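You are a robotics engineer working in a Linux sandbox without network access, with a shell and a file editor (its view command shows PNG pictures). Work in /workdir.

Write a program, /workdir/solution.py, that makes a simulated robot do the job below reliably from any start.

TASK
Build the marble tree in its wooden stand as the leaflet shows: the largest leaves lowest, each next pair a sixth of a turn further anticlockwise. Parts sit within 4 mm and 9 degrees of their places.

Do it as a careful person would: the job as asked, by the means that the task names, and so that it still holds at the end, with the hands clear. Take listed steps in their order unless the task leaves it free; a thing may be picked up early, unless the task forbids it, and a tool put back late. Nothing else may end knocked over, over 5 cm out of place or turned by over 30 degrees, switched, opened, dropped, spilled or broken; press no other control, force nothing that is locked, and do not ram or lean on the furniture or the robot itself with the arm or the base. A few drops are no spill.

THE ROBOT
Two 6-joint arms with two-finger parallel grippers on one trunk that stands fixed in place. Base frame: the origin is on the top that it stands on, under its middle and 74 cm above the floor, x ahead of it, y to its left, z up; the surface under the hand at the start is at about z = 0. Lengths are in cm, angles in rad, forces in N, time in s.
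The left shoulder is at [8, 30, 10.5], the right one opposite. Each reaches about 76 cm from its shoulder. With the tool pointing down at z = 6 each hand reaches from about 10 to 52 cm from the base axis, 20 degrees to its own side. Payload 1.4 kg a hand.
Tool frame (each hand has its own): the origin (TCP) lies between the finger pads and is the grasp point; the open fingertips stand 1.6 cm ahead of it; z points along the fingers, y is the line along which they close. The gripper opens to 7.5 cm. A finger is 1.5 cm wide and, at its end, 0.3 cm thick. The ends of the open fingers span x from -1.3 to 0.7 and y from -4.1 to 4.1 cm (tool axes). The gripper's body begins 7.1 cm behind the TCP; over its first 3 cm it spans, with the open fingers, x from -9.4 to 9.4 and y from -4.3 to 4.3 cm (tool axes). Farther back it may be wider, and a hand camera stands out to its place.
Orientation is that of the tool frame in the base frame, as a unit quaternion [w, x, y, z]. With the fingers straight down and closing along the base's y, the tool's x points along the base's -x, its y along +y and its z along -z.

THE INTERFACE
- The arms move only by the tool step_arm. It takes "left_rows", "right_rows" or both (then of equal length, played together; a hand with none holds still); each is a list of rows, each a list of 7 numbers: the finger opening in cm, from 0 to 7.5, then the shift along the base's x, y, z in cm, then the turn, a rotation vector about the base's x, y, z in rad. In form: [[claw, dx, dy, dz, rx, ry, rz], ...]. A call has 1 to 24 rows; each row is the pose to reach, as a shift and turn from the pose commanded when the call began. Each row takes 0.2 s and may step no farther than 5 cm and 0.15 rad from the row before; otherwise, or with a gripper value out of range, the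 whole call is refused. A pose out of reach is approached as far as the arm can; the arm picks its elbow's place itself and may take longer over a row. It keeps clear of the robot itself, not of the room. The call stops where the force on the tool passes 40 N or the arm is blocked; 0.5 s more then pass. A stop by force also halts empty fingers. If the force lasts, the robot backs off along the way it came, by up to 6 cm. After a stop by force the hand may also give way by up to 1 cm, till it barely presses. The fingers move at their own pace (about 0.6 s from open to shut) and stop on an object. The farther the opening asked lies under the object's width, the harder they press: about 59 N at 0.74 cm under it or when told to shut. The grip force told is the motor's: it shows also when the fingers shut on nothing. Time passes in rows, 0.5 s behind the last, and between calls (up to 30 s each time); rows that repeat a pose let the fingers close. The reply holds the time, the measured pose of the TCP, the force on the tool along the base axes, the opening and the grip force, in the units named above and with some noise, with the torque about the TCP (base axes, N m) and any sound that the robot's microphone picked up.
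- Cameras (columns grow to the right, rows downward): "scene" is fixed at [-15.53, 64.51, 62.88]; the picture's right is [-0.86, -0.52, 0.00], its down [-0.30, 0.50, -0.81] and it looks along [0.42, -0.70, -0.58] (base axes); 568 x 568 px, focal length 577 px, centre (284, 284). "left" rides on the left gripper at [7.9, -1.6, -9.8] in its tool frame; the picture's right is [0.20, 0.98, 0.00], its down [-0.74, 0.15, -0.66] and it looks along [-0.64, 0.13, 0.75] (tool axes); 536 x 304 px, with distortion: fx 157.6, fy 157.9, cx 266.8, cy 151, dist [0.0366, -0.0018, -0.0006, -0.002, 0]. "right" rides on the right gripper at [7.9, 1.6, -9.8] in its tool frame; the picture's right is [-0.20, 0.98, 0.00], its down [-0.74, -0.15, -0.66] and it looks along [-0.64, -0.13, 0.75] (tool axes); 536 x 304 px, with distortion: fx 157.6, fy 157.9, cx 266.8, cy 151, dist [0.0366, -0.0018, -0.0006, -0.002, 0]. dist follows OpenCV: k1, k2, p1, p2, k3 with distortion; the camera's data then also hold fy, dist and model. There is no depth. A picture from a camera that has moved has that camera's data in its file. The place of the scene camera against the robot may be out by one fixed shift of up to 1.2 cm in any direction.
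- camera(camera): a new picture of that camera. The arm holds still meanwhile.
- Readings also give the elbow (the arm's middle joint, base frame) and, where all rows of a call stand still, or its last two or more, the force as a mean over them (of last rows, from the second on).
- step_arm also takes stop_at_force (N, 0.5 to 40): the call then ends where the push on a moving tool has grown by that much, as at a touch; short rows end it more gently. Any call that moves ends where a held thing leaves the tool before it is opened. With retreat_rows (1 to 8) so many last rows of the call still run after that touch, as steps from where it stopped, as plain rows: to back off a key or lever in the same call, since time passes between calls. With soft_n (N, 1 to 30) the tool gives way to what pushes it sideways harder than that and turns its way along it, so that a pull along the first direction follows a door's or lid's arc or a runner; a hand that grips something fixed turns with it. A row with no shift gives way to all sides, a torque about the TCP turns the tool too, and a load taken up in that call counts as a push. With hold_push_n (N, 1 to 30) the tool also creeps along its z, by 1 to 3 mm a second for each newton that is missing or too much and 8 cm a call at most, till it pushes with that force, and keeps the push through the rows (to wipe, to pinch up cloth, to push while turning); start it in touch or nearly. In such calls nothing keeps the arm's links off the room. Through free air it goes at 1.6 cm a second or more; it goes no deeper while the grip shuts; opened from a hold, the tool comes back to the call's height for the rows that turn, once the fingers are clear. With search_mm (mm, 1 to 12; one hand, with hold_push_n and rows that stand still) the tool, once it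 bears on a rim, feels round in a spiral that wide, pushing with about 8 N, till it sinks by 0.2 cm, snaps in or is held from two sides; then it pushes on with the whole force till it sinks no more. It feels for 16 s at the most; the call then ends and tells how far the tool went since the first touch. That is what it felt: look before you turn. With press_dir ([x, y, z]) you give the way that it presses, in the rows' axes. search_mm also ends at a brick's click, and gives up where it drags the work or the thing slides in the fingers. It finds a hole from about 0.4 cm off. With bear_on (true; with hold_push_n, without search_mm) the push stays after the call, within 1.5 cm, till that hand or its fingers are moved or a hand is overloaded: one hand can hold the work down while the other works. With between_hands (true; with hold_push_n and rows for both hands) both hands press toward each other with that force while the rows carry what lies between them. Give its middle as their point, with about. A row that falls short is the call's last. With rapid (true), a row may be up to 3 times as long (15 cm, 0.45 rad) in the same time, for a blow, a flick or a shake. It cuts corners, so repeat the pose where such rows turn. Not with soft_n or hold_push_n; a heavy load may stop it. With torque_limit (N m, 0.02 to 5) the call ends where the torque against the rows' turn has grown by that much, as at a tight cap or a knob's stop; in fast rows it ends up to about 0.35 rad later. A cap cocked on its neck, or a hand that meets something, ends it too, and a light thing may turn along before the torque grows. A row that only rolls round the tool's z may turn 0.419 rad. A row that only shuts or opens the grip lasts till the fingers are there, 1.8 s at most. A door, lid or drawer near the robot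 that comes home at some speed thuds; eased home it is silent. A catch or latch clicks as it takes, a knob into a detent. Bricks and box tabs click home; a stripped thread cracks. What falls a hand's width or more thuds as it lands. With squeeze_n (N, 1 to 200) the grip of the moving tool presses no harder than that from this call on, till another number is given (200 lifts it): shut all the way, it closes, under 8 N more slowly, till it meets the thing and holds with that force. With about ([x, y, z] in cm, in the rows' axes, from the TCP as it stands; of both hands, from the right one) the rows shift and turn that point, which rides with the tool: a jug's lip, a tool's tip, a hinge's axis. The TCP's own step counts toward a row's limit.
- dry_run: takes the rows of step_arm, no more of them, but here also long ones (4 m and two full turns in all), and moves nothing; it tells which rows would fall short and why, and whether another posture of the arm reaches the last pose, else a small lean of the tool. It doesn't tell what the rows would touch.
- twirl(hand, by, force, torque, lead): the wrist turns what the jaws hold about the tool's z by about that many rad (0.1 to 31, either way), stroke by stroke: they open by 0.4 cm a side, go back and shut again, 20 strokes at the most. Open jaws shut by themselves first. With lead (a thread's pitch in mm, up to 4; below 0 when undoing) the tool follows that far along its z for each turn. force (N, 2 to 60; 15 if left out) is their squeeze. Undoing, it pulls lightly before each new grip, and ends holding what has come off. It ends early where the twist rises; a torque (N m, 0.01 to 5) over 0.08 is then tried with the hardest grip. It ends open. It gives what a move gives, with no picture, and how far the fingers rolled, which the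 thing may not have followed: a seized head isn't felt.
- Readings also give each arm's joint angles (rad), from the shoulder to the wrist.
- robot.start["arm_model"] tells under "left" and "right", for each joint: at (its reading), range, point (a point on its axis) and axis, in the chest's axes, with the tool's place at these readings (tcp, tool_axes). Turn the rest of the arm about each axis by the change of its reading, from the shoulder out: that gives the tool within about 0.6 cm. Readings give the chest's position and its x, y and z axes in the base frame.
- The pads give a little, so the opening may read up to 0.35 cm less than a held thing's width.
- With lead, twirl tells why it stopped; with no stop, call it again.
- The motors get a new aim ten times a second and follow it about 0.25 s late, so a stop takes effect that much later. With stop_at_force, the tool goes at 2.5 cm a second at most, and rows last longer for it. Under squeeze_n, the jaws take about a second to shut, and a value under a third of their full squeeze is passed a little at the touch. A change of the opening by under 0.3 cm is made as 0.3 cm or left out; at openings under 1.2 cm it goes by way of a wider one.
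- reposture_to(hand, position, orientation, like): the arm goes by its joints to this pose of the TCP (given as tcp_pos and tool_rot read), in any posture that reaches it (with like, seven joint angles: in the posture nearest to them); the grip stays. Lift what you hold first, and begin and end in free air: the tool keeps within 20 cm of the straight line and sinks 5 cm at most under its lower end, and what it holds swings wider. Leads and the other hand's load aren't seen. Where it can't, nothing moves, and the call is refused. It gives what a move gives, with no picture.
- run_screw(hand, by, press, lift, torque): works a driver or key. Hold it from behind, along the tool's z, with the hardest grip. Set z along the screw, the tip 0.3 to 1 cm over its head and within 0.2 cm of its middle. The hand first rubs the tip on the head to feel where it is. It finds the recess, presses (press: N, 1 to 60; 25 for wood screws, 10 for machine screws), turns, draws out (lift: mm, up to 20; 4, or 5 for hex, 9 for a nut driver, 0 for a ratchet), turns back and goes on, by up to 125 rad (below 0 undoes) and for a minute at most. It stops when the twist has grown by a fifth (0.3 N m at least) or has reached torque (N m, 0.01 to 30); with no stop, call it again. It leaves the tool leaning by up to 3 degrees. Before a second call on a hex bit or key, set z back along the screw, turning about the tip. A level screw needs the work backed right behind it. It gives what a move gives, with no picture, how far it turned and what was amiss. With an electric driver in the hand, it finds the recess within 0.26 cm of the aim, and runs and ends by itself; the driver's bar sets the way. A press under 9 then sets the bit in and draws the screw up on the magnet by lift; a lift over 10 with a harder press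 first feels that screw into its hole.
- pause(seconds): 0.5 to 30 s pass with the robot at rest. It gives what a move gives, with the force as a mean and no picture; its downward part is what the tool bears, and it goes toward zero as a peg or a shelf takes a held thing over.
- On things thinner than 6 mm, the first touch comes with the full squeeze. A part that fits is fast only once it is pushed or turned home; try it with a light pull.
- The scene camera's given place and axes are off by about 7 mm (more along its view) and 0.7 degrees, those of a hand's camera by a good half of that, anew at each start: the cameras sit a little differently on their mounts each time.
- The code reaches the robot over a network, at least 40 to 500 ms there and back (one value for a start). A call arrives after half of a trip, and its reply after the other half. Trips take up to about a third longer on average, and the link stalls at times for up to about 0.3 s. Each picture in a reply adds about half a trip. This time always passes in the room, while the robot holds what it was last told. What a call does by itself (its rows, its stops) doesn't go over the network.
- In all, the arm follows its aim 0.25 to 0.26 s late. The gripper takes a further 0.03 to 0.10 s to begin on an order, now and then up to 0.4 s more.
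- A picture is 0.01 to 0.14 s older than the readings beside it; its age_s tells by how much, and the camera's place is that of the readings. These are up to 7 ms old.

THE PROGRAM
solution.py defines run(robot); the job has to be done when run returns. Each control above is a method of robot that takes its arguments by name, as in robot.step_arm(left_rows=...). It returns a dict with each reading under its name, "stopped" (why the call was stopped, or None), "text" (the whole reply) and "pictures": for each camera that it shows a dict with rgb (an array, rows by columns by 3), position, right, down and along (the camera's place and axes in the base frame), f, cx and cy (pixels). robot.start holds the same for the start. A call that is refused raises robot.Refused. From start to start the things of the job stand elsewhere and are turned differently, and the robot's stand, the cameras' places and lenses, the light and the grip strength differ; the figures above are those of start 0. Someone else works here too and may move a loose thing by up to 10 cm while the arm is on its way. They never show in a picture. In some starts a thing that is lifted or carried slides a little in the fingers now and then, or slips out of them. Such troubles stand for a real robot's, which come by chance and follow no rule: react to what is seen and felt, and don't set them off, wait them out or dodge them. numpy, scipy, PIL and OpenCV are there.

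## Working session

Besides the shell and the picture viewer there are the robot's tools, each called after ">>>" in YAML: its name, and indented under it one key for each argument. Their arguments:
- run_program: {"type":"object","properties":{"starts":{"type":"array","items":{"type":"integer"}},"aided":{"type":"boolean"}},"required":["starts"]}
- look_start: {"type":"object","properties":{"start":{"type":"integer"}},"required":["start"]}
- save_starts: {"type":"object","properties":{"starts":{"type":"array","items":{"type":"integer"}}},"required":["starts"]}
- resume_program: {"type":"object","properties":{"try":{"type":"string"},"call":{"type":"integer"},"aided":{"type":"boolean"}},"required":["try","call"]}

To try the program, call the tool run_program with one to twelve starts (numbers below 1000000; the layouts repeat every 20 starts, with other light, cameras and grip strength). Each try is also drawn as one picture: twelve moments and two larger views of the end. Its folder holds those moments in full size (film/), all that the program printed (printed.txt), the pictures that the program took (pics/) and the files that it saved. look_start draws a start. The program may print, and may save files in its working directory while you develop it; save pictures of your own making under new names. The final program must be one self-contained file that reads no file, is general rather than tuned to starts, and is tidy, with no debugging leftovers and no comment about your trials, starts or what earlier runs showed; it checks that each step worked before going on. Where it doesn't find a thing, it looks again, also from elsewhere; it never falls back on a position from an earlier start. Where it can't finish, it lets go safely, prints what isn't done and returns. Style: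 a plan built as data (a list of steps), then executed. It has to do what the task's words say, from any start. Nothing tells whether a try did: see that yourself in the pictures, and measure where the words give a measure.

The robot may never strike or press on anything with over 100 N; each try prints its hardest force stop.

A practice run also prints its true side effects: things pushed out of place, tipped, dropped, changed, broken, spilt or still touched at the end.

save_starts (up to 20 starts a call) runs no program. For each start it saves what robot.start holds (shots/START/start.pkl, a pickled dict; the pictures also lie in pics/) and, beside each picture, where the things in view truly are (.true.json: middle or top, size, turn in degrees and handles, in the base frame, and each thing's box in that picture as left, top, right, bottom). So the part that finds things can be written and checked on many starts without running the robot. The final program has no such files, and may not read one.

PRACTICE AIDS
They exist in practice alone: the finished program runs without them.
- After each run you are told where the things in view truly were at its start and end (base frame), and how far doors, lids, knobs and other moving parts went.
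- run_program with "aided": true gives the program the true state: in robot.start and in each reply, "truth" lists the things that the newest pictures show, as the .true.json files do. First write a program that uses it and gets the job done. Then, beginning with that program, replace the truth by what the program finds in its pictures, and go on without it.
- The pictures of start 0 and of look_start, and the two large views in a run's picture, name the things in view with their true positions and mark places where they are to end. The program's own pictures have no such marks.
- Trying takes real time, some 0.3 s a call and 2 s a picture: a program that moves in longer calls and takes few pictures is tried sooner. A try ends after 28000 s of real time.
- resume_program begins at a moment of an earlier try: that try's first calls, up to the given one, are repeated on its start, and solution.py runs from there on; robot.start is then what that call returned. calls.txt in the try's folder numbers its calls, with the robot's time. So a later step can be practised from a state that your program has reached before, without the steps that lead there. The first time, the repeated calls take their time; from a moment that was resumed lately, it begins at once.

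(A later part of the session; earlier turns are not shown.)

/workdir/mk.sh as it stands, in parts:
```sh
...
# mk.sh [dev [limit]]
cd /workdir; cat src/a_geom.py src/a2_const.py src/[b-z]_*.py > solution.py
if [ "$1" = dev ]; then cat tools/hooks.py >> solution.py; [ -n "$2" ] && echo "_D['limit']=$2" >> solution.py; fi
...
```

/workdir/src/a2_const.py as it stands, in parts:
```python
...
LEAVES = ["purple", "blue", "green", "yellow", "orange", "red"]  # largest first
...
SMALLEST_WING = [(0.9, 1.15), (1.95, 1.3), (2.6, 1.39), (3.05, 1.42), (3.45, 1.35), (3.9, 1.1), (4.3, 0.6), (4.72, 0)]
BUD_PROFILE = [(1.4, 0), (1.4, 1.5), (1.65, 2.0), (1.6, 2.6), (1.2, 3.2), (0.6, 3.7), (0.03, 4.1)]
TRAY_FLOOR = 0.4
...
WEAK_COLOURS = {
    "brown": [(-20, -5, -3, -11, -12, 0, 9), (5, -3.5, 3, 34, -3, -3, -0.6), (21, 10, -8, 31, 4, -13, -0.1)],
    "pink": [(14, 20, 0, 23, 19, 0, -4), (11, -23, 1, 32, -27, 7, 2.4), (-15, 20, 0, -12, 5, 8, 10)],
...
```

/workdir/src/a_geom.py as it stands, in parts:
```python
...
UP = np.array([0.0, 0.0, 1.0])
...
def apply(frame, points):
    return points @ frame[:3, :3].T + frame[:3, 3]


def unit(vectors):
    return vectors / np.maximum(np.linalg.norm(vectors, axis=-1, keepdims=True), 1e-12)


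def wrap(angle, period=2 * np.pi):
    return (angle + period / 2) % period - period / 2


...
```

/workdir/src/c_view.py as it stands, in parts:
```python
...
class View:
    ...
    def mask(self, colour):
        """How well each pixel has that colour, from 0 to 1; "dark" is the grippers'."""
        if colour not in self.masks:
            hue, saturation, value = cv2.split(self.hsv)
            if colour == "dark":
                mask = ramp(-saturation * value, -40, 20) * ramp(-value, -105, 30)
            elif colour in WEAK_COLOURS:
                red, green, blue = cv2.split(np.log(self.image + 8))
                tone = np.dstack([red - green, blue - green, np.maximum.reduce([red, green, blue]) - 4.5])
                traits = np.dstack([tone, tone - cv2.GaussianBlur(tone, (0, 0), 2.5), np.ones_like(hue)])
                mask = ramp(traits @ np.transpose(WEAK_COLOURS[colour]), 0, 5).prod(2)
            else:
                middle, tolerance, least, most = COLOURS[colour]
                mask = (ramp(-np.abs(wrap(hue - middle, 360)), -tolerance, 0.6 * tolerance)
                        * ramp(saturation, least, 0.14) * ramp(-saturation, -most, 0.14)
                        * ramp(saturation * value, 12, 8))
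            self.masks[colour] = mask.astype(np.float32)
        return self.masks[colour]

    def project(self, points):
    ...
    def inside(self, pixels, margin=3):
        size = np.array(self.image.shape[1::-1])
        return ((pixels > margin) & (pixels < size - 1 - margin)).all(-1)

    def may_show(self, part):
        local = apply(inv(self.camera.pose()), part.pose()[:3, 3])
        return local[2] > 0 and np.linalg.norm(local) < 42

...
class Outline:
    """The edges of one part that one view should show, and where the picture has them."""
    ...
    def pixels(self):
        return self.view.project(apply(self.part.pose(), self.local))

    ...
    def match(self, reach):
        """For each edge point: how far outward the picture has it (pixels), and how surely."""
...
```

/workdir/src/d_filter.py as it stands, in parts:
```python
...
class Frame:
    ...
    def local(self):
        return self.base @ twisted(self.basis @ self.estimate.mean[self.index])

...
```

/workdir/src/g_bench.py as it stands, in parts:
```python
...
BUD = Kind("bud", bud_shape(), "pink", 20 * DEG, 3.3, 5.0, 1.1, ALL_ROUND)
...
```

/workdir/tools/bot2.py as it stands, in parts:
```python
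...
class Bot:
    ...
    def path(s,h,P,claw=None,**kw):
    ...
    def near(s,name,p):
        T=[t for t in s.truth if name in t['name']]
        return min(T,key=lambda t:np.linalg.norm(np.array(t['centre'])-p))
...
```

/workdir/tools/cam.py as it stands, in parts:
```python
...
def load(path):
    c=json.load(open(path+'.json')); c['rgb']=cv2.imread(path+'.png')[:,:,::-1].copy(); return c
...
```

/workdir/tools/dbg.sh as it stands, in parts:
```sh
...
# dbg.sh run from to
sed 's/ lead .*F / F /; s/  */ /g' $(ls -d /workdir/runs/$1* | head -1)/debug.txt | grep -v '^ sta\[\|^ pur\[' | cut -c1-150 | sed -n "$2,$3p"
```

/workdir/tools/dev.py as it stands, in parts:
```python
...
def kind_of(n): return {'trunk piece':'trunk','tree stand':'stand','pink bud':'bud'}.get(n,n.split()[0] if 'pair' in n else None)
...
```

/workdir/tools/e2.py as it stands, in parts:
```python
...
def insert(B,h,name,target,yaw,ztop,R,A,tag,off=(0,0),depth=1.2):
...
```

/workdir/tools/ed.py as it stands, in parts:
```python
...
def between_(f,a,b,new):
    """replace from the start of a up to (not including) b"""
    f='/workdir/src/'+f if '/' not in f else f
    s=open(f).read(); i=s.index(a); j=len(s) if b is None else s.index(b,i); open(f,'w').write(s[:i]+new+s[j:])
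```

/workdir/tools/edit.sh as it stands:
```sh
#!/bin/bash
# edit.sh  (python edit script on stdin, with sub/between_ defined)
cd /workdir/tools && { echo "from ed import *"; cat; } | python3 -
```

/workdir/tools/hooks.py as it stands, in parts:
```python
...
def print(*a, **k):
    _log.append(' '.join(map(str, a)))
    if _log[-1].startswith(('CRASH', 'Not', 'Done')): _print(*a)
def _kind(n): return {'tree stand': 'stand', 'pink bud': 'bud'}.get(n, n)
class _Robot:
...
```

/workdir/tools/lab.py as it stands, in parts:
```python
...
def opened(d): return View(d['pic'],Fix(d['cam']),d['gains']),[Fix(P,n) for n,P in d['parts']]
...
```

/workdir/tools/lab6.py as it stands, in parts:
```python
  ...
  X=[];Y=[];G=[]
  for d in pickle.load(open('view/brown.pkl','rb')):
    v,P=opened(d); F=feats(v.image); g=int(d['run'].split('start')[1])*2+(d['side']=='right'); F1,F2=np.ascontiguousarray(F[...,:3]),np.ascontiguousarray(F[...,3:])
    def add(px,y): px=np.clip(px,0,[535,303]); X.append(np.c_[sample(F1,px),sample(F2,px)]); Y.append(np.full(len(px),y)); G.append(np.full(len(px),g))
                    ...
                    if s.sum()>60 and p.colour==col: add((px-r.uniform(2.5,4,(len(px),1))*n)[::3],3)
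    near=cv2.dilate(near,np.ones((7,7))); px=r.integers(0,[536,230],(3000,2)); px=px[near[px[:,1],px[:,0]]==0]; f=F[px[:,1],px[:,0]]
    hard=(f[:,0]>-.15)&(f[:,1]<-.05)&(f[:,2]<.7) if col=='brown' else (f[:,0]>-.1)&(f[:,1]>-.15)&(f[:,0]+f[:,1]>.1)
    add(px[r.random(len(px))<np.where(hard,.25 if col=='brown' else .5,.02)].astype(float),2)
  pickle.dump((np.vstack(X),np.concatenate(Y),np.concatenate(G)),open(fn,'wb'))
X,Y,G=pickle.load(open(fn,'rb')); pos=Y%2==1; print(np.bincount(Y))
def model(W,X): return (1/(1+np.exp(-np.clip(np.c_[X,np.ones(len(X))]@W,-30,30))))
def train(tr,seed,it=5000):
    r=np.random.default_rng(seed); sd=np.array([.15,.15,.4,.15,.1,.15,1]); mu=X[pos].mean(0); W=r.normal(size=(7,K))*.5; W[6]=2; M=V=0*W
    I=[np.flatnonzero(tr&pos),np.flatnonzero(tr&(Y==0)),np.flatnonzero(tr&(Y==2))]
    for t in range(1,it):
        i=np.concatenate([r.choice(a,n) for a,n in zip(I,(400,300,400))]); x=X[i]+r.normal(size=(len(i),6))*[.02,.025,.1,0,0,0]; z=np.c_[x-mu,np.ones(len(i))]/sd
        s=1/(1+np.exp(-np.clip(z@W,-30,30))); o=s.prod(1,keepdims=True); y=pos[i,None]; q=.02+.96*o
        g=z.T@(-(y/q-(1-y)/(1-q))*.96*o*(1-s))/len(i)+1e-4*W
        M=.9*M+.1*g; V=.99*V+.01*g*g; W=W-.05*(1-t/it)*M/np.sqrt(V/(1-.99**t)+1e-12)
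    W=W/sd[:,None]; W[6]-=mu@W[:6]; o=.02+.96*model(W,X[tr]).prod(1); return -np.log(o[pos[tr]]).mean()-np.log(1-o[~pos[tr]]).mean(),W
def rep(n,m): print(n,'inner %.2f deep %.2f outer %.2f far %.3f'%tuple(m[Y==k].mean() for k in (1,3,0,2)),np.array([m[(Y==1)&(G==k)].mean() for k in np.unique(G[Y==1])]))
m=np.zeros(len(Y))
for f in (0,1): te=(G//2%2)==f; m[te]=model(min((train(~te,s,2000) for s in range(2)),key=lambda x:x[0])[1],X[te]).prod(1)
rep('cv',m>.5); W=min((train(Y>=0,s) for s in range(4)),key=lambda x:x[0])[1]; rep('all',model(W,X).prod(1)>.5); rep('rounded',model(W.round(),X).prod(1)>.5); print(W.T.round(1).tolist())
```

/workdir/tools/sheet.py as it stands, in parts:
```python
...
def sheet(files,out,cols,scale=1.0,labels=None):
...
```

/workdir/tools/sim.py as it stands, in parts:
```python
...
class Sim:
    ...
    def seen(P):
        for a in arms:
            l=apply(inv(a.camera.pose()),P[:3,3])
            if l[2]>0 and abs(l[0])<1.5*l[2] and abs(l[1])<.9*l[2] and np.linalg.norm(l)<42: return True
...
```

View /workdir/view/a.png

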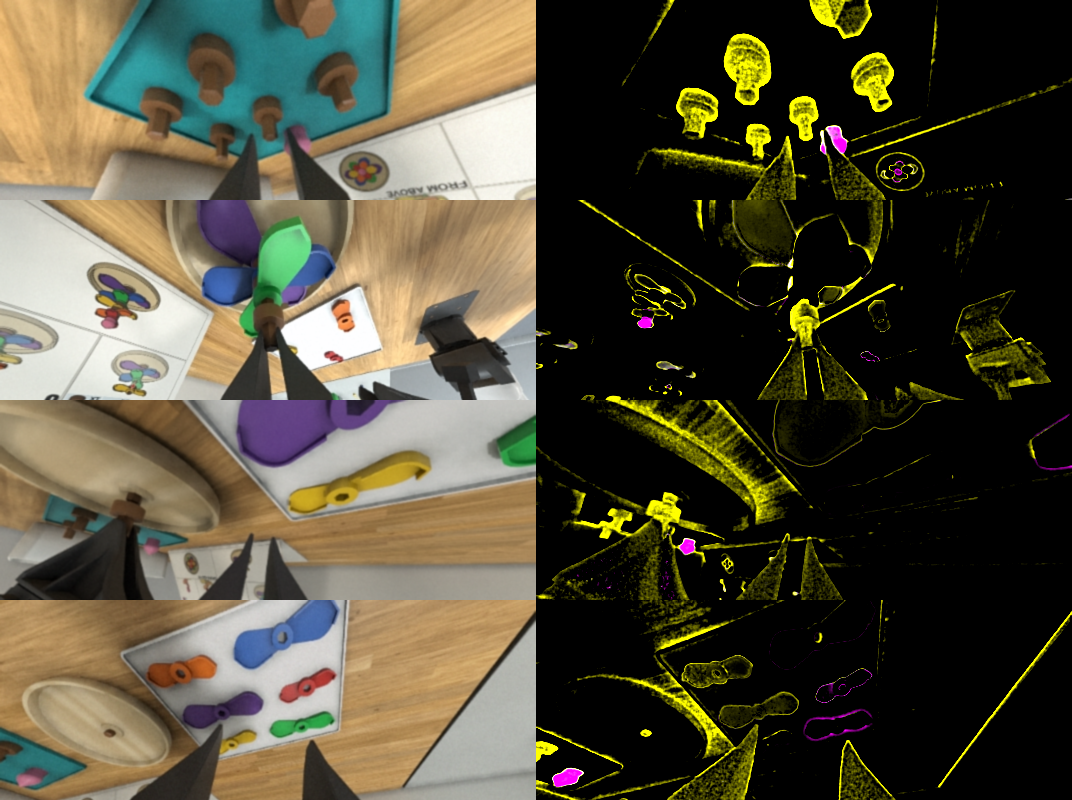

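```bash
cd /workdir && rm view/x_*.pkl && tools/edit.sh <<'E'
L='/workdir/tools/lab6.py'
sub(L,"    near=cv2.dilate(near,np.ones((7,7)));","""    near=cv2.dilate(near,np.ones((7,7)))
    for p in P:
        if p.colour not in (col,'wood') and v.may_show(p):
            o=Outline(v,p,P); i=o.border; s=o.spans[i]
            if s.sum()>10:
                j=r.choice(i.sum(),int(s.sum()/5),p=s/s.sum()); px=o.pixels()[i][j]+r.uniform(-4,2,(len(j),1))*o.normals[i][j]; px=np.clip(px,0,[535,303]); px=px[near[px[:,1].astype(int),px[:,0].astype(int)]==0]
                if len(px): add(px,4)
   """)
sub(L,"I=[np.flatnonzero(tr&pos),np.flatnonzero(tr&(Y==0)),np.flatnonzero(tr&(Y==2))]","I=[np.flatnonzero(tr&(Y==k)) for k in (1,3,0,2,4)]")
sub(L,"(400,300,400)","(330,220,250,300,250)")
sub(L,"far %.3f'%tuple(m[Y==k].mean() for k in (1,3,0,2))","far %.3f rims %.3f'%tuple(m[Y==k].mean() for k in (1,3,0,2,4))")
sub(L,"; rep('rounded',model(W.round(),X).prod(1)>.5)","; rep('soft',np.clip(np.c_[X,np.ones(len(X))]@W/4+.5,0,1).prod(1))")
E
(python3 tools/lab6.py brown 4 2.5; python3 tools/lab6.py brown 5 2.5) > /tmp/o1 & (python3 tools/lab6.py pink 4 2.5; sleep 20; python3 tools/lab6.py brown 3 2.5); wait; cat /tmp/o1
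```

```text
[11851 11851 60011  3295 98388]
cv inner 0.96 deep 0.99 outer 0.01 far 0.024 rims 0.013 [0.95 0.99 0.98 0.93 0.99 1.   0.96 0.99 0.93]
all inner 0.97 deep 1.00 outer 0.01 far 0.023 rims 0.012 [0.96 0.99 0.99 0.95 1.   1.   0.96 1.   0.94]
soft inner 0.97 deep 1.00 outer 0.01 far 0.031 rims 0.019 [0.96 0.99 0.99 0.95 1.   1.   0.96 1.   0.94]
[[9.6, 11.7, 2.3, 22.1, 28.2, -7.6, -3.1], [14.4, 20.4, -4.2, 8.6, -7.2, 12.9, 0.1], [11.4, -24.0, 1.0, 31.9, -22.8, 5.6, 2.4], [-14.7, 20.2, -0.2, -10.4, 8.8, 1.8, 9.9]]
[ 94555  94555 178687  23792  72955]
cv inner 0.83 deep 0.92 outer 0.03 far 0.066 rims 0.076 [0.7  0.84 0.82 0.88 0.96 0.79 0.8  0.89 0.88 0.82 0.81]
all inner 0.85 deep 0.93 outer 0.03 far 0.069 rims 0.078 [0.73 0.88 0.84 0.88 0.96 0.88 0.83 0.89 0.88 0.85 0.81]
soft inner 0.84 deep 0.92 outer 0.05 far 0.112 rims 0.105 [0.72 0.86 0.82 0.87 0.96 0.88 0.82 0.87 0.86 0.84 0.81]
[[-25.1, -7.9, -4.8, -13.0, -11.4, 4.3, 10.5], [23.3, 11.2, -8.3, 29.4, 4.9, -13.5, 0.2], [5.7, -6.5, 1.9, 31.4, 1.0, 0.1, -1.3]]
[ 94555  94555 178687  23792  72955]
cv inner 0.83 deep 0.92 outer 0.03 far 0.063 rims 0.076 [0.71 0.85 0.81 0.89 0.96 0.8  0.8  0.89 0.88 0.83 0.8 ]
all inner 0.86 deep 0.94 outer 0.04 far 0.066 rims 0.082 [0.75 0.89 0.84 0.9  0.97 0.89 0.83 0.89 0.88 0.87 0.81]
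soft inner 0.86 deep 0.93 outer 0.05 far 0.107 rims 0.119 [0.75 0.88 0.83 0.9  0.96 0.9  0.82 0.88 0.87 0.86 0.82]
[[23.4, 11.3, -8.3, 29.9, 5.0, -14.0, 0.2], [5.8, -4.7, 3.4, 26.1, -2.6, -8.9, -0.6], [3.6, -8.0, -1.8, 25.9, 4.4, 12.2, 1.3], [-25.3, -7.5, -4.4, -13.1, -11.0, 3.1, 10.7]]
[ 94555  94555 178687  23792  72955]
cv inner 0.84 deep 0.92 outer 0.03 far 0.065 rims 0.073 [0.73 0.86 0.81 0.89 0.97 0.81 0.8  0.88 0.88 0.84 0.81]
all inner 0.86 deep 0.94 outer 0.04 far 0.067 rims 0.076 [0.76 0.9  0.84 0.9  0.98 0.9  0.83 0.89 0.87 0.87 0.82]
soft inner 0.86 deep 0.93 outer 0.05 far 0.111 rims 0.116 [0.77 0.89 0.84 0.9  0.96 0.91 0.82 0.89 0.87 0.87 0.83]
[[7.5, -10.9, -5.6, 8.3, 6.9, -0.5, 0.6], [6.3, -4.2, 3.5, 27.8, -2.6, -9.6, -0.6], [23.1, 13.1, -7.9, 30.5, 3.8, -14.1, 0.8], [-25.0, -6.6, -4.0, -13.0, -10.8, 3.1, 10.9], [2.7, -5.7, -0.5, 27.3, 2.1, 12.2, 2.1]]
```

```bash
cd /workdir && tools/edit.sh <<'E'
between_('a2_const.py','    "brown": [(',None,'''    "brown": [(-25, -8, -4.8, -13, -11, 4, 10.5), (23, 11, -8.3, 29, 5, -13.5, 0.2), (5.7, -6.5, 2, 31, 1, 0, -1.3)],
    "pink": [(14, 20, 0, 23, 19, 0, -4), (11, -24, 1, 32, -23, 6, 2.4), (-15, 20, 0, -10, 9, 2, 10)],
}
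''')
sub('c_view.py','0, 5).prod(2)','0, 3.5).prod(2)')
E
cat > tools/lab7.py <<'E'
# residuals of the shapes' edges by feature, from registered views
from lab import *
import collections
D=pickle.load(open('view/brown.pkl','rb')); R=collections.defaultdict(list)
for d in D[::2]:
    v,P=opened(d)
    for p in P:
        if p.kind and v.may_show(p):
            o=Outline(v,p,P)
            if not len(o): continue
            off,tr=o.match(2); W=apply(p.P,o.local); scale=np.abs(((v.project(W+.01*unit(np.cross(W-d['cam'][:3,3],d['cam'][:3,0])))-v.project(W))**2).sum(1))**.5/.01
            rr=np.hypot(*o.local[:,:2].T)
            for i in np.flatnonzero((tr>.3)&o.border&(scale>9)):
                z=o.local[i,2]; n=p.kind.name[:5] if p.colour not in LEAVES else 'leaf'
                part='hub' if rr[i]<1.45 and n=='leaf' else 'wing' if n=='leaf' else 'peg' if rr[i]<1 and n!='bud' else 'body'
                lv=[x for x in (0,.25,1,1.2,1.4,1.5,1.6,2,2.45,2.5,2.6,2.7,3.2,3.5,3.7,4.1) if abs(z-x)<1e-6]
                R[n,part,str(lv[0]) if lv else 'side' if n!='bud' else 's%d'%z].append((off[i]/scale[i],off[i]))
for k in sorted(R):
    if len(R[k])>60: print(k,len(R[k]),'cm %.3f px %.2f'%tuple(np.median(R[k],0)),'iqr %.2f'%np.subtract(*np.percentile(np.array(R[k])[:,1],[75,25])))
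E
python3 tools/lab7.py
```

```text
('bud', 'body', '0') 330 cm -0.035 px -0.41 iqr 0.43
('bud', 'body', '2') 130 cm 0.024 px 0.29 iqr 0.32
('bud', 'body', '2.6') 136 cm -0.036 px -0.39 iqr 0.48
('bud', 'body', '3.2') 71 cm -0.057 px -0.66 iqr 0.67
('bud', 'body', '4.1') 205 cm 0.083 px 1.05 iqr 0.32
('bud', 'body', 's0') 202 cm 0.003 px 0.03 iqr 0.49
('bud', 'body', 's1') 167 cm 0.034 px 0.42 iqr 0.57
('bud', 'body', 's2') 153 cm -0.009 px -0.11 iqr 0.65
('bud', 'body', 's3') 298 cm -0.036 px -0.40 iqr 0.89
('leaf', 'hub', '0') 1838 cm -0.027 px -0.33 iqr 0.50
('leaf', 'hub', '1.2') 2261 cm -0.014 px -0.17 iqr 0.40
('leaf', 'hub', 'side') 1378 cm -0.017 px -0.19 iqr 0.57
('leaf', 'wing', '0') 13865 cm -0.009 px -0.12 iqr 0.44
('leaf', 'wing', '0.25') 5417 cm 0.006 px 0.08 iqr 0.55
('leaf', 'wing', '1') 8513 cm -0.011 px -0.15 iqr 0.69
('stand', 'body', '2.45') 5301 cm 0.016 px 0.20 iqr 0.64
('stand', 'body', 'side') 337 cm -0.021 px -0.31 iqr 1.33
('stand', 'peg', '1.6') 292 cm 0.006 px 0.09 iqr 0.42
('stand', 'peg', '2.7') 91 cm -0.028 px -0.46 iqr 0.33
('stand', 'peg', 'side') 229 cm -0.000 px -0.00 iqr 0.29
('trunk', 'body', '0') 3643 cm -0.026 px -0.32 iqr 0.55
('trunk', 'body', '1.4') 2249 cm -0.020 px -0.25 iqr 0.44
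('trunk', 'body', 'side') 3897 cm -0.024 px -0.28 iqr 0.49
('trunk', 'peg', '3.5') 878 cm 0.003 px 0.04 iqr 0.48
('trunk', 'peg', '3.7') 1321 cm -0.011 px -0.14 iqr 0.50
('trunk', 'peg', 'side') 4147 cm -0.009 px -0.10 iqr 0.39
```

```bash
cd /workdir && tools/edit.sh <<'E'
sub('a2_const.py','[(1.4, 0), (1.4, 1.5), (1.65, 2.0), (1.6, 2.6), (1.2, 3.2), (0.6, 3.7), (0.03, 4.1)]','[(1.4, 0), (1.42, 1.4), (1.67, 2.0), (1.58, 2.6), (1.14, 3.2), (0.6, 3.7), (0.15, 4.1)]')
E
grep -h "==\|REL\|ABS\|go call\|Trouble" runs/020_start4/debug.txt | sed 's/ lead .*F / F /; s/  */ /g' | cut -c1-110 | awk '/==/{n++} n>2 && n<11' 
```

```text
== put on trunk piece 1 call35 t=67.8 real=78
 ABS [ 0.6 -1.09 -0.06 -27.51 0.26 0. ]
 ABS [ 0.56 -1.1 -0.05 -1.28 0.48 0. ]
 REL [-0.03 -0.05 -0.02 2.31] lean [3.14 1. ] host [-1. 0.12 0. ]
 REL [-0. 0.03 -0.01 1.59] lean [0.21 2. ] host [-0.85 0.11 0. ]
 go call55 miss [ 0.11 -0.02 0.87] [-0.33 -0.49 -0.06] F [-1.8, -0.8, 9.4] w 1.08
 go call56 miss [ 0.1 -0.01 0. ] [-0.01 -0.66 -0.1 ] F [-0.5, -0.3, 1.9] w 1.08
 go call57 miss [ 0.1 -0.03 0. ] [-0.01 -0.66 -0.1 ] F [-1.4, 0.0, 2.1] w 1.08
 REL [ 0. 0. -0.12 1.88] lean [0.5 0. ] host [-0.83 0.07 0. ]
== put on the purple leaves call61 t=123.3 real=154
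 ABS [ 0.49 -0.79 -0.02 -0.24 0.35 0. ]
 ABS [ 0.5 -0.79 -0.02 -0.26 0.34 0. ]
 REL [-0.12 -0.08 0.06 -1.29] lean [0.18 0. ] host [1.33 0.12 0. ]
 REL [-0.16 -0.02 0.11 -1.26] lean [0.61 1. ] host [1.38 0.14 0. ]
 go call81 miss [-0.08 -0.01 0.98] [ 0.19 -0.33 -0.23] F [1.1, 0.7, 0.0] w 2.66
 go call82 miss [-0.05 -0. -0.1 ] [ 0.12 -0.42 -0.24] F [0.2, 0.0, 3.7] w 2.66
 REL [ 0. -0.03 0.03 -0.11] lean [0.82 0. ] host [0.75 0.09 0. ]
== put on trunk piece 2 call86 t=176.9 real=228
 ABS [ 0.76 -1.17 -0.05 -0.44 0.04 0. ]
 ABS [ 0.74 -1.17 -0.05 -1.02 0.01 0. ]
 REL [0.06 0.02 0.11 1.98] lean [1.45 1. ] host [0.81 0.13 0. ]
 REL [0.04 0.01 0.09 0.82] lean [1.09 0. ] host [0.83 0.14 0. ]
 go call106 miss [ 0.08 -0.04 -0.01] [-0.13 -0.53 -0.25] F [-0.5, -0.2, 2.7] w 1.12
 go call107 miss [ 0.08 -0.04 -0.01] [-0.13 -0.53 -0.25] F [-0.2, 0.6, 2.4] w 1.12
 REL [-0.09 -0.01 0.02 0.55] lean [0.32 0. ] host [0.45 0.18 0. ]
== put on the blue leaves call111 t=230.2 real=303
 ABS [ 0.26 -0.72 -0.01 -0.07 0.27 0. ]
 ABS [ 0.27 -0.72 -0.01 -0.1 0.23 0. ]
 REL [ 0.01 0.02 0.03 -0.61] lean [0.26 0. ] host [1.09 0.15 0. ]
 REL [ 0.12 -0.06 0.02 -0.69] lean [0.32 0. ] host [1.17 0.08 0. ]
 REL [ 0. -0.09 0.09 -0.66] lean [0.13 0. ] host [1.19 0.12 0. ]
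 go call138 miss [-0.04 -0.03 1.13] [ 0.12 0.06 -0.32] F [0.2, -0.6, -0.1] w 2.69
 go call139 miss [ 0. -0.05 -0.09] [ 0.19 -0.21 -0.29] F [-0.8, 0.6, 0.7] w 2.69
 REL [ 0.01 -0.02 0.01 0.47] lean [0.27 0. ] host [0.2 0.15 0. ]
== put on trunk piece 3 call143 t=297.5 real=393
 ABS [ 0.68 -1.03 -0.07 18.45 0.28 0. ]
 ABS [ 0.68 -1.05 -0.08 -3.34 0.3 0. ]
 REL [ 0.01 0.04 0.06 -2.39] lean [0.6 0. ] host [0.22 0.22 0. ]
 REL [-0.04 0.03 0.07 -1.77] lean [0.32 1. ] host [0.19 0.23 0. ]
 go call164 miss [-0. 0.01 -0.02] [-0.02 -0.47 -0.18] F [0.0, 0.5, 0.1] w 1.12
 go call165 miss [-0.01 -0. -0.03] [-0.02 -0.47 -0.18] F [-0.8, 0.5, 1.1] w 1.12
 REL [-0.06 0.04 0.03 -0.88] lean [0.05 0. ] host [-0.16 0.18 0. ]
== put on the green leaves call169 t=353.4 real=461
 ABS [ 0.31 -0.63 -0.01 -0.11 0.94 0. ]
 ABS [ 0.31 -0.63 -0.01 -0.14 0.89 0. ]
 REL [-0.11 0.08 0. 1.12] lean [1.23 1. ] host [-1.15 0.16 0. ]
 REL [-0.1 0.1 -0.08 0.93] lean [0.93 1. ] host [-1.22 0.17 0. ]
 REL [-0.07 0.09 0.02 0.84] lean [0.82 1. ] host [-1.09 0.15 0. ]
 go call197 miss [-0.11 0. 0.84] [-0.35 1.1 -0.11] F [0.9, -0.5, 0.0] w 2.66
 go call198 miss [ 0.02 -0.07 -0.12] [-0.21 0.78 -0.14] F [1.1, -1.6, 1.6] w 2.66
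 REL [-0.15 -0.02 0.01 -1.02] lean [1.41 0. ] host [0.55 0.21 0. ]
== put on trunk piece 4 call202 t=426.3 real=576
 ABS [ 0.67 -1.15 -0.01 4.99 0.09 0. ]
 ABS [ 0.62 -1.12 -0.03 0.51 0.12 0. ]
 REL [-0.1 0. 0.08 -0.34] lean [0.55 0. ] host [0.79 0.11 0. ]
 REL [-0.1 -0.01 0.01 -0.42] lean [0.16 1. ] host [0.82 0.22 0. ]
 go call222 miss [ 0.06 -0.01 -0.02] [-0.25 -0.3 -0.02] F [-0.3, 1.0, 0.5] w 1.08
 go call223 miss [ 0.06 -0.01 -0.02] [-0.25 -0.3 -0.02] F [1.0, 0.3, 1.7] w 1.08
 REL [-0.01 0.02 -0. -0.51] lean [0.41 0. ] host [0.75 0.33 0. ]
== put on the yellow leaves call227 t=479.9 real=668
 ABS [ 0.47 -0.74 -0.03 -0.31 0.84 0. ]
 ABS [ 0.46 -0.74 -0.03 -0.28 0.85 0. ]
 REL [-0. -0.02 -0.06 0.64] lean [1.96 1. ] host [0.21 0.29 0. ]
 REL [ 0.05 0.06 -0.05 0.02] lean [0.9 1. ] host [0.27 0.31 0. ]
 go call247 miss [-0.04 -0.02 1.14] [ 0.02 0.88 -0.15] F [1.9, -1.5, 0.3] w 2.66
 go call248 miss [-0.06 -0.02 -0.06] [ 0.02 0.88 -0.16] F [0.5, -1.3, 0.4] w 2.66
 REL [ 0.01 -0.03 0. 0. ] lean [0.29 0. ] host [0.5 0.27 0. ]
```

```bash
cd /workdir && cat > tools/yaws.py <<'E'
# true turns of the stacked parts against the stand, whenever they change
from snap import *
for run in sys.argv[1:]:
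    S=load(run); last={}; st=None; line=''
    for i,s in enumerate(S):
        T=[t for _,_,TT in s['pics'] for t in TT]
        for t in T:
            if t['name']=='tree stand': st=t
        if st is None: continue
        for t in T:
            if kind_of(t['name']) not in(None,'stand','bud') and np.hypot(*np.subtract(t['centre'],st['centre'])[:2])<.4:
                k=round((t['centre'][2]-3.45)/2.59)*2+('pair' in t['name'])
                if k<=len(s['tree'])-1 and abs(t['centre'][2]-3.45-k//2*2.59)<.4: last[k]=int(wrap(t['yaw']-st['yaw'],60))
        l=' '.join(f'{last[k]:3d}' for k in sorted(last))
        if l!=line: print(run[4:],i,s['n'],len(s['tree'])-1,st['yaw'],'|',l)
        line=l
E
python3 tools/yaws.py 020_start4 020_start3
```

```text
start4 17 61 0 -179.0 |  -2
start4 22 86 1 -179.0 |  -1  -1
start4 27 111 2 -179.0 |  -1  -1  -2
start4 33 143 3 -179.0 |  -1  -1  -1  -1
start4 38 169 4 -179.0 |   0  -1   0   0   1
start4 44 202 5 -179.0 |   0  -1  -1  -1  -1   0
start4 49 227 6 -179.0 |   0  -1  -1  -1  -1   0  -1
start4 54 252 7 -179.0 |   0  -1  -1  -1  -1  -1  -1  -1
start4 59 276 8 -179.0 |   0  -1  -1  -1  -1  -1  -1  -1   0
start4 64 301 9 -179.0 |   0  -1  -1  -1  -1  -1  -1  -1  -1  -1
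start4 69 326 10 -179.0 |   0  -1  -1  -1  -1  -1  -1  -1  -1  -1  -1
start4 74 354 11 -179.0 |   0  -1  -1  -1  -1  -1  -1  -1  -1  -1  -1  -1
start4 81 395 12 -179.0 |  -2  -2  -2  -3  -3  -6  -6  -7  -9 -11  -9  -9
start3 11 50 0 -86.0 |   1
start3 16 74 1 -86.0 |   1   1
start3 23 117 2 -86.0 |   1   2   2
start3 31 160 3 -86.0 |   1   2   1
start3 35 183 3 -86.0 |   1   2   2   1
start3 41 218 4 -86.0 |   1   2   2   1   1
start3 46 244 5 -86.0 |   1   2   2   1   1   1
start3 51 273 6 -86.0 |   1   2   2   1   1   1   2
start3 59 315 7 -86.0 |   1   2   2   1   1   1   1   2
start3 64 344 8 -86.0 |   1   2   2   1   1   1   1   2   1
start3 69 375 9 -86.0 |   1   2   2   1   1   1   1   2   2   2
start3 75 409 10 -86.0 |   1   2   2   2   2   2   2   2   2   2   1
start3 85 468 11 -86.0 |   1   2   2   2   2   2   2   2   2   2   2   2
start3 91 502 12 -86.0 |   1   2   2   2   2   2   2   2   2   2   2   1
```

```bash
cd /workdir && for k in 4 3; do awk '/== put on the bud/{p=1} p' runs/020_start$k/debug.txt | grep "go call\|Trouble\|move\|REL" | sed 's/ lead .*F / F /; s/  */ /g' | cut -c1-110; done; python3 - <<'E'
import sys; sys.path.insert(0,'tools')
from lab import *
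D=[d for d in pickle.load(open('view/brown.pkl','rb'))]; L=[]
for d in D:
    v,P=opened(d)
    for p in P:
        if p.kind is BUD:
            c=apply(p.P,2*UP); px=v.project(c)
            if v.may_show(p) and v.inside(px,25): L.append((np.linalg.norm(c-d['cam'][:3,3]),d,px))
L.sort(key=lambda x:x[0]); ims=[]; seen=set()
for dist,d,px in L:
    key=(d['run'],d['side'],tuple((px//25).astype(int)))
    if key in seen: continue
    seen.add(key); h=int(450/dist); im=cv2.getRectSubPix(d['pic']['rgb'][:,:,::-1].copy(),(2*h,2*h),tuple(px.tolist())); ims.append(cv2.resize(im,(260,260),interpolation=cv2.INTER_CUBIC))
    if len(ims)==10: break
sheet(ims,'view/a.png',5)
E
```

```text
 move right cost 0.63 at [ 35.57 -35.18 0.37] tilt 25 heading -15 to [29.74 -8.62 17.55]
 REL [ 0. 0.02 0.14 -0.06] lean [1.71 1. ] host [0.06 0.26 0. ]
Trouble: the bud does not show in the fingers.
 REL [0.05 0.01 0.13 0.05] lean [1.73 0. ] host [-0.05 0.39 0. ]
Trouble: the bud does not show in the fingers.
 REL [0.02 0.03 0.15 0.03] lean [1.24 1. ] host [-0.03 0.43 0. ]
 REL [ 0.05 -0.01 0.15 0.02] lean [0.83 0. ] host [-0.02 0.47 0. ]
 go call387 miss [0.47 0.03 0.93] [ 0.13 -1.88 0.02] F [0.2, -0.9, 2.6] w 3.11
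 go call388 miss [ 0.54 -0.1 0.91] [-0.13 -2.26 -0.38] F [0.5, 1.5, 3.7] w 3.11
 go call389 miss [0.03 0.08 0.37] [-0.06 -0.56 -0.37] F [0.0, 0.2, 0.0] w 3.11
 go call390 miss [0.03 0.06 0.37] [-0.12 -0.66 -0.27] F [-0.6, 0.1, -0.1] w 3.11
 go call391 miss [-0.05 0.02 0.03] [ 0.18 -0.26 -0.45] F [-0.6, -0.5, 0.3] w 3.11
 REL [-0.03 -0.01 0.11 -1.46] lean [0.45 0. ] host [1.46 0.36 0. ]
 move right cost 0.62 at [ 38.38 -37.17 0.41] tilt 25 heading -15 to [30.27 -8.73 17.48]
 REL [-0.03 0.08 0.12 0.19] lean [1.82 1. ] host [-0.19 0.2 0. ]
 REL [0.02 0.07 0.15 0.16] lean [0.65 0. ] host [-0.16 0.2 0. ]
 REL [0.01 0.03 0.11 0.16] lean [0.55 0. ] host [-0.16 0.23 0. ]
 go call497 miss [ 0.02 -0.03 -0.01] [ 0.01 0.27 -0.28] F [0.6, 0.7, 1.2] w 3.13
 go call498 miss [ 0.03 -0.02 -0.01] [ 0.01 0.27 -0.28] F [1.2, 1.1, 2.3] w 3.13
 REL [0.01 0.02 0.08 0.09] lean [0.55 0. ] host [-0.09 0.31 0. ]
```

View /workdir/view/a.png

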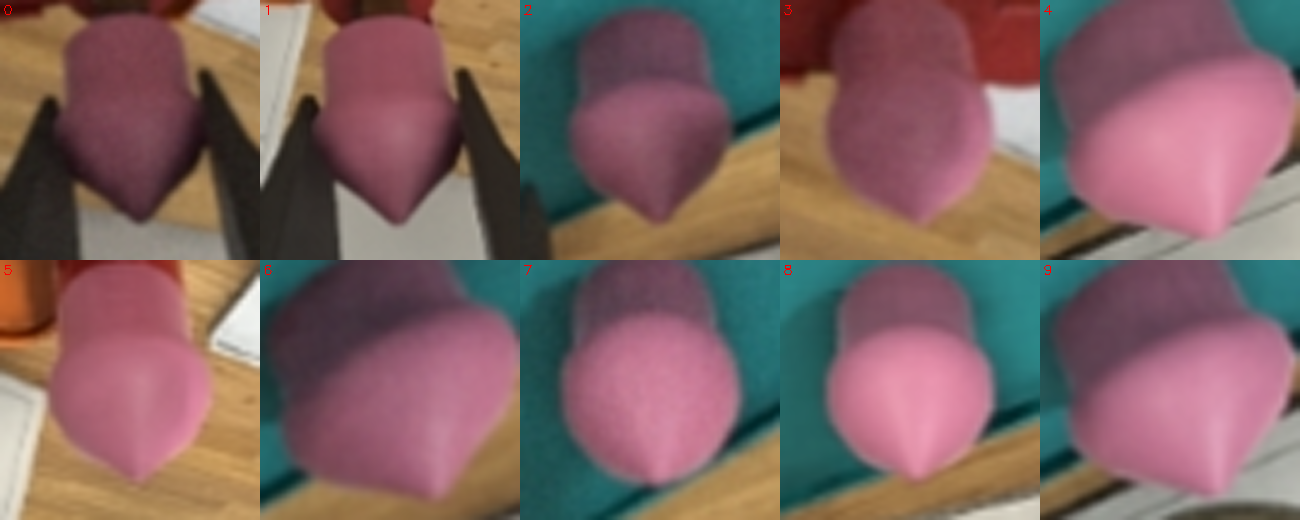

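```bash
cd /workdir && wc -l src/*.py && cat mk.sh
```

```text
   29 src/a2_const.py
   85 src/a_geom.py
  126 src/b_shape.py
  176 src/c_view.py
  180 src/d_filter.py
   87 src/e_kin.py
  191 src/f_arm.py
  146 src/g_bench.py
  144 src/h_plan.py
  360 src/i_build.py
 1524 total
#!/bin/bash
# mk.sh [dev [limit]]
cd /workdir; cat src/a_geom.py src/a2_const.py src/[b-z]_*.py > solution.py
if [ "$1" = dev ]; then cat tools/hooks.py >> solution.py; [ -n "$2" ] && echo "_D['limit']=$2" >> solution.py; fi
python3 -m py_compile solution.py; rm -rf __pycache__
```

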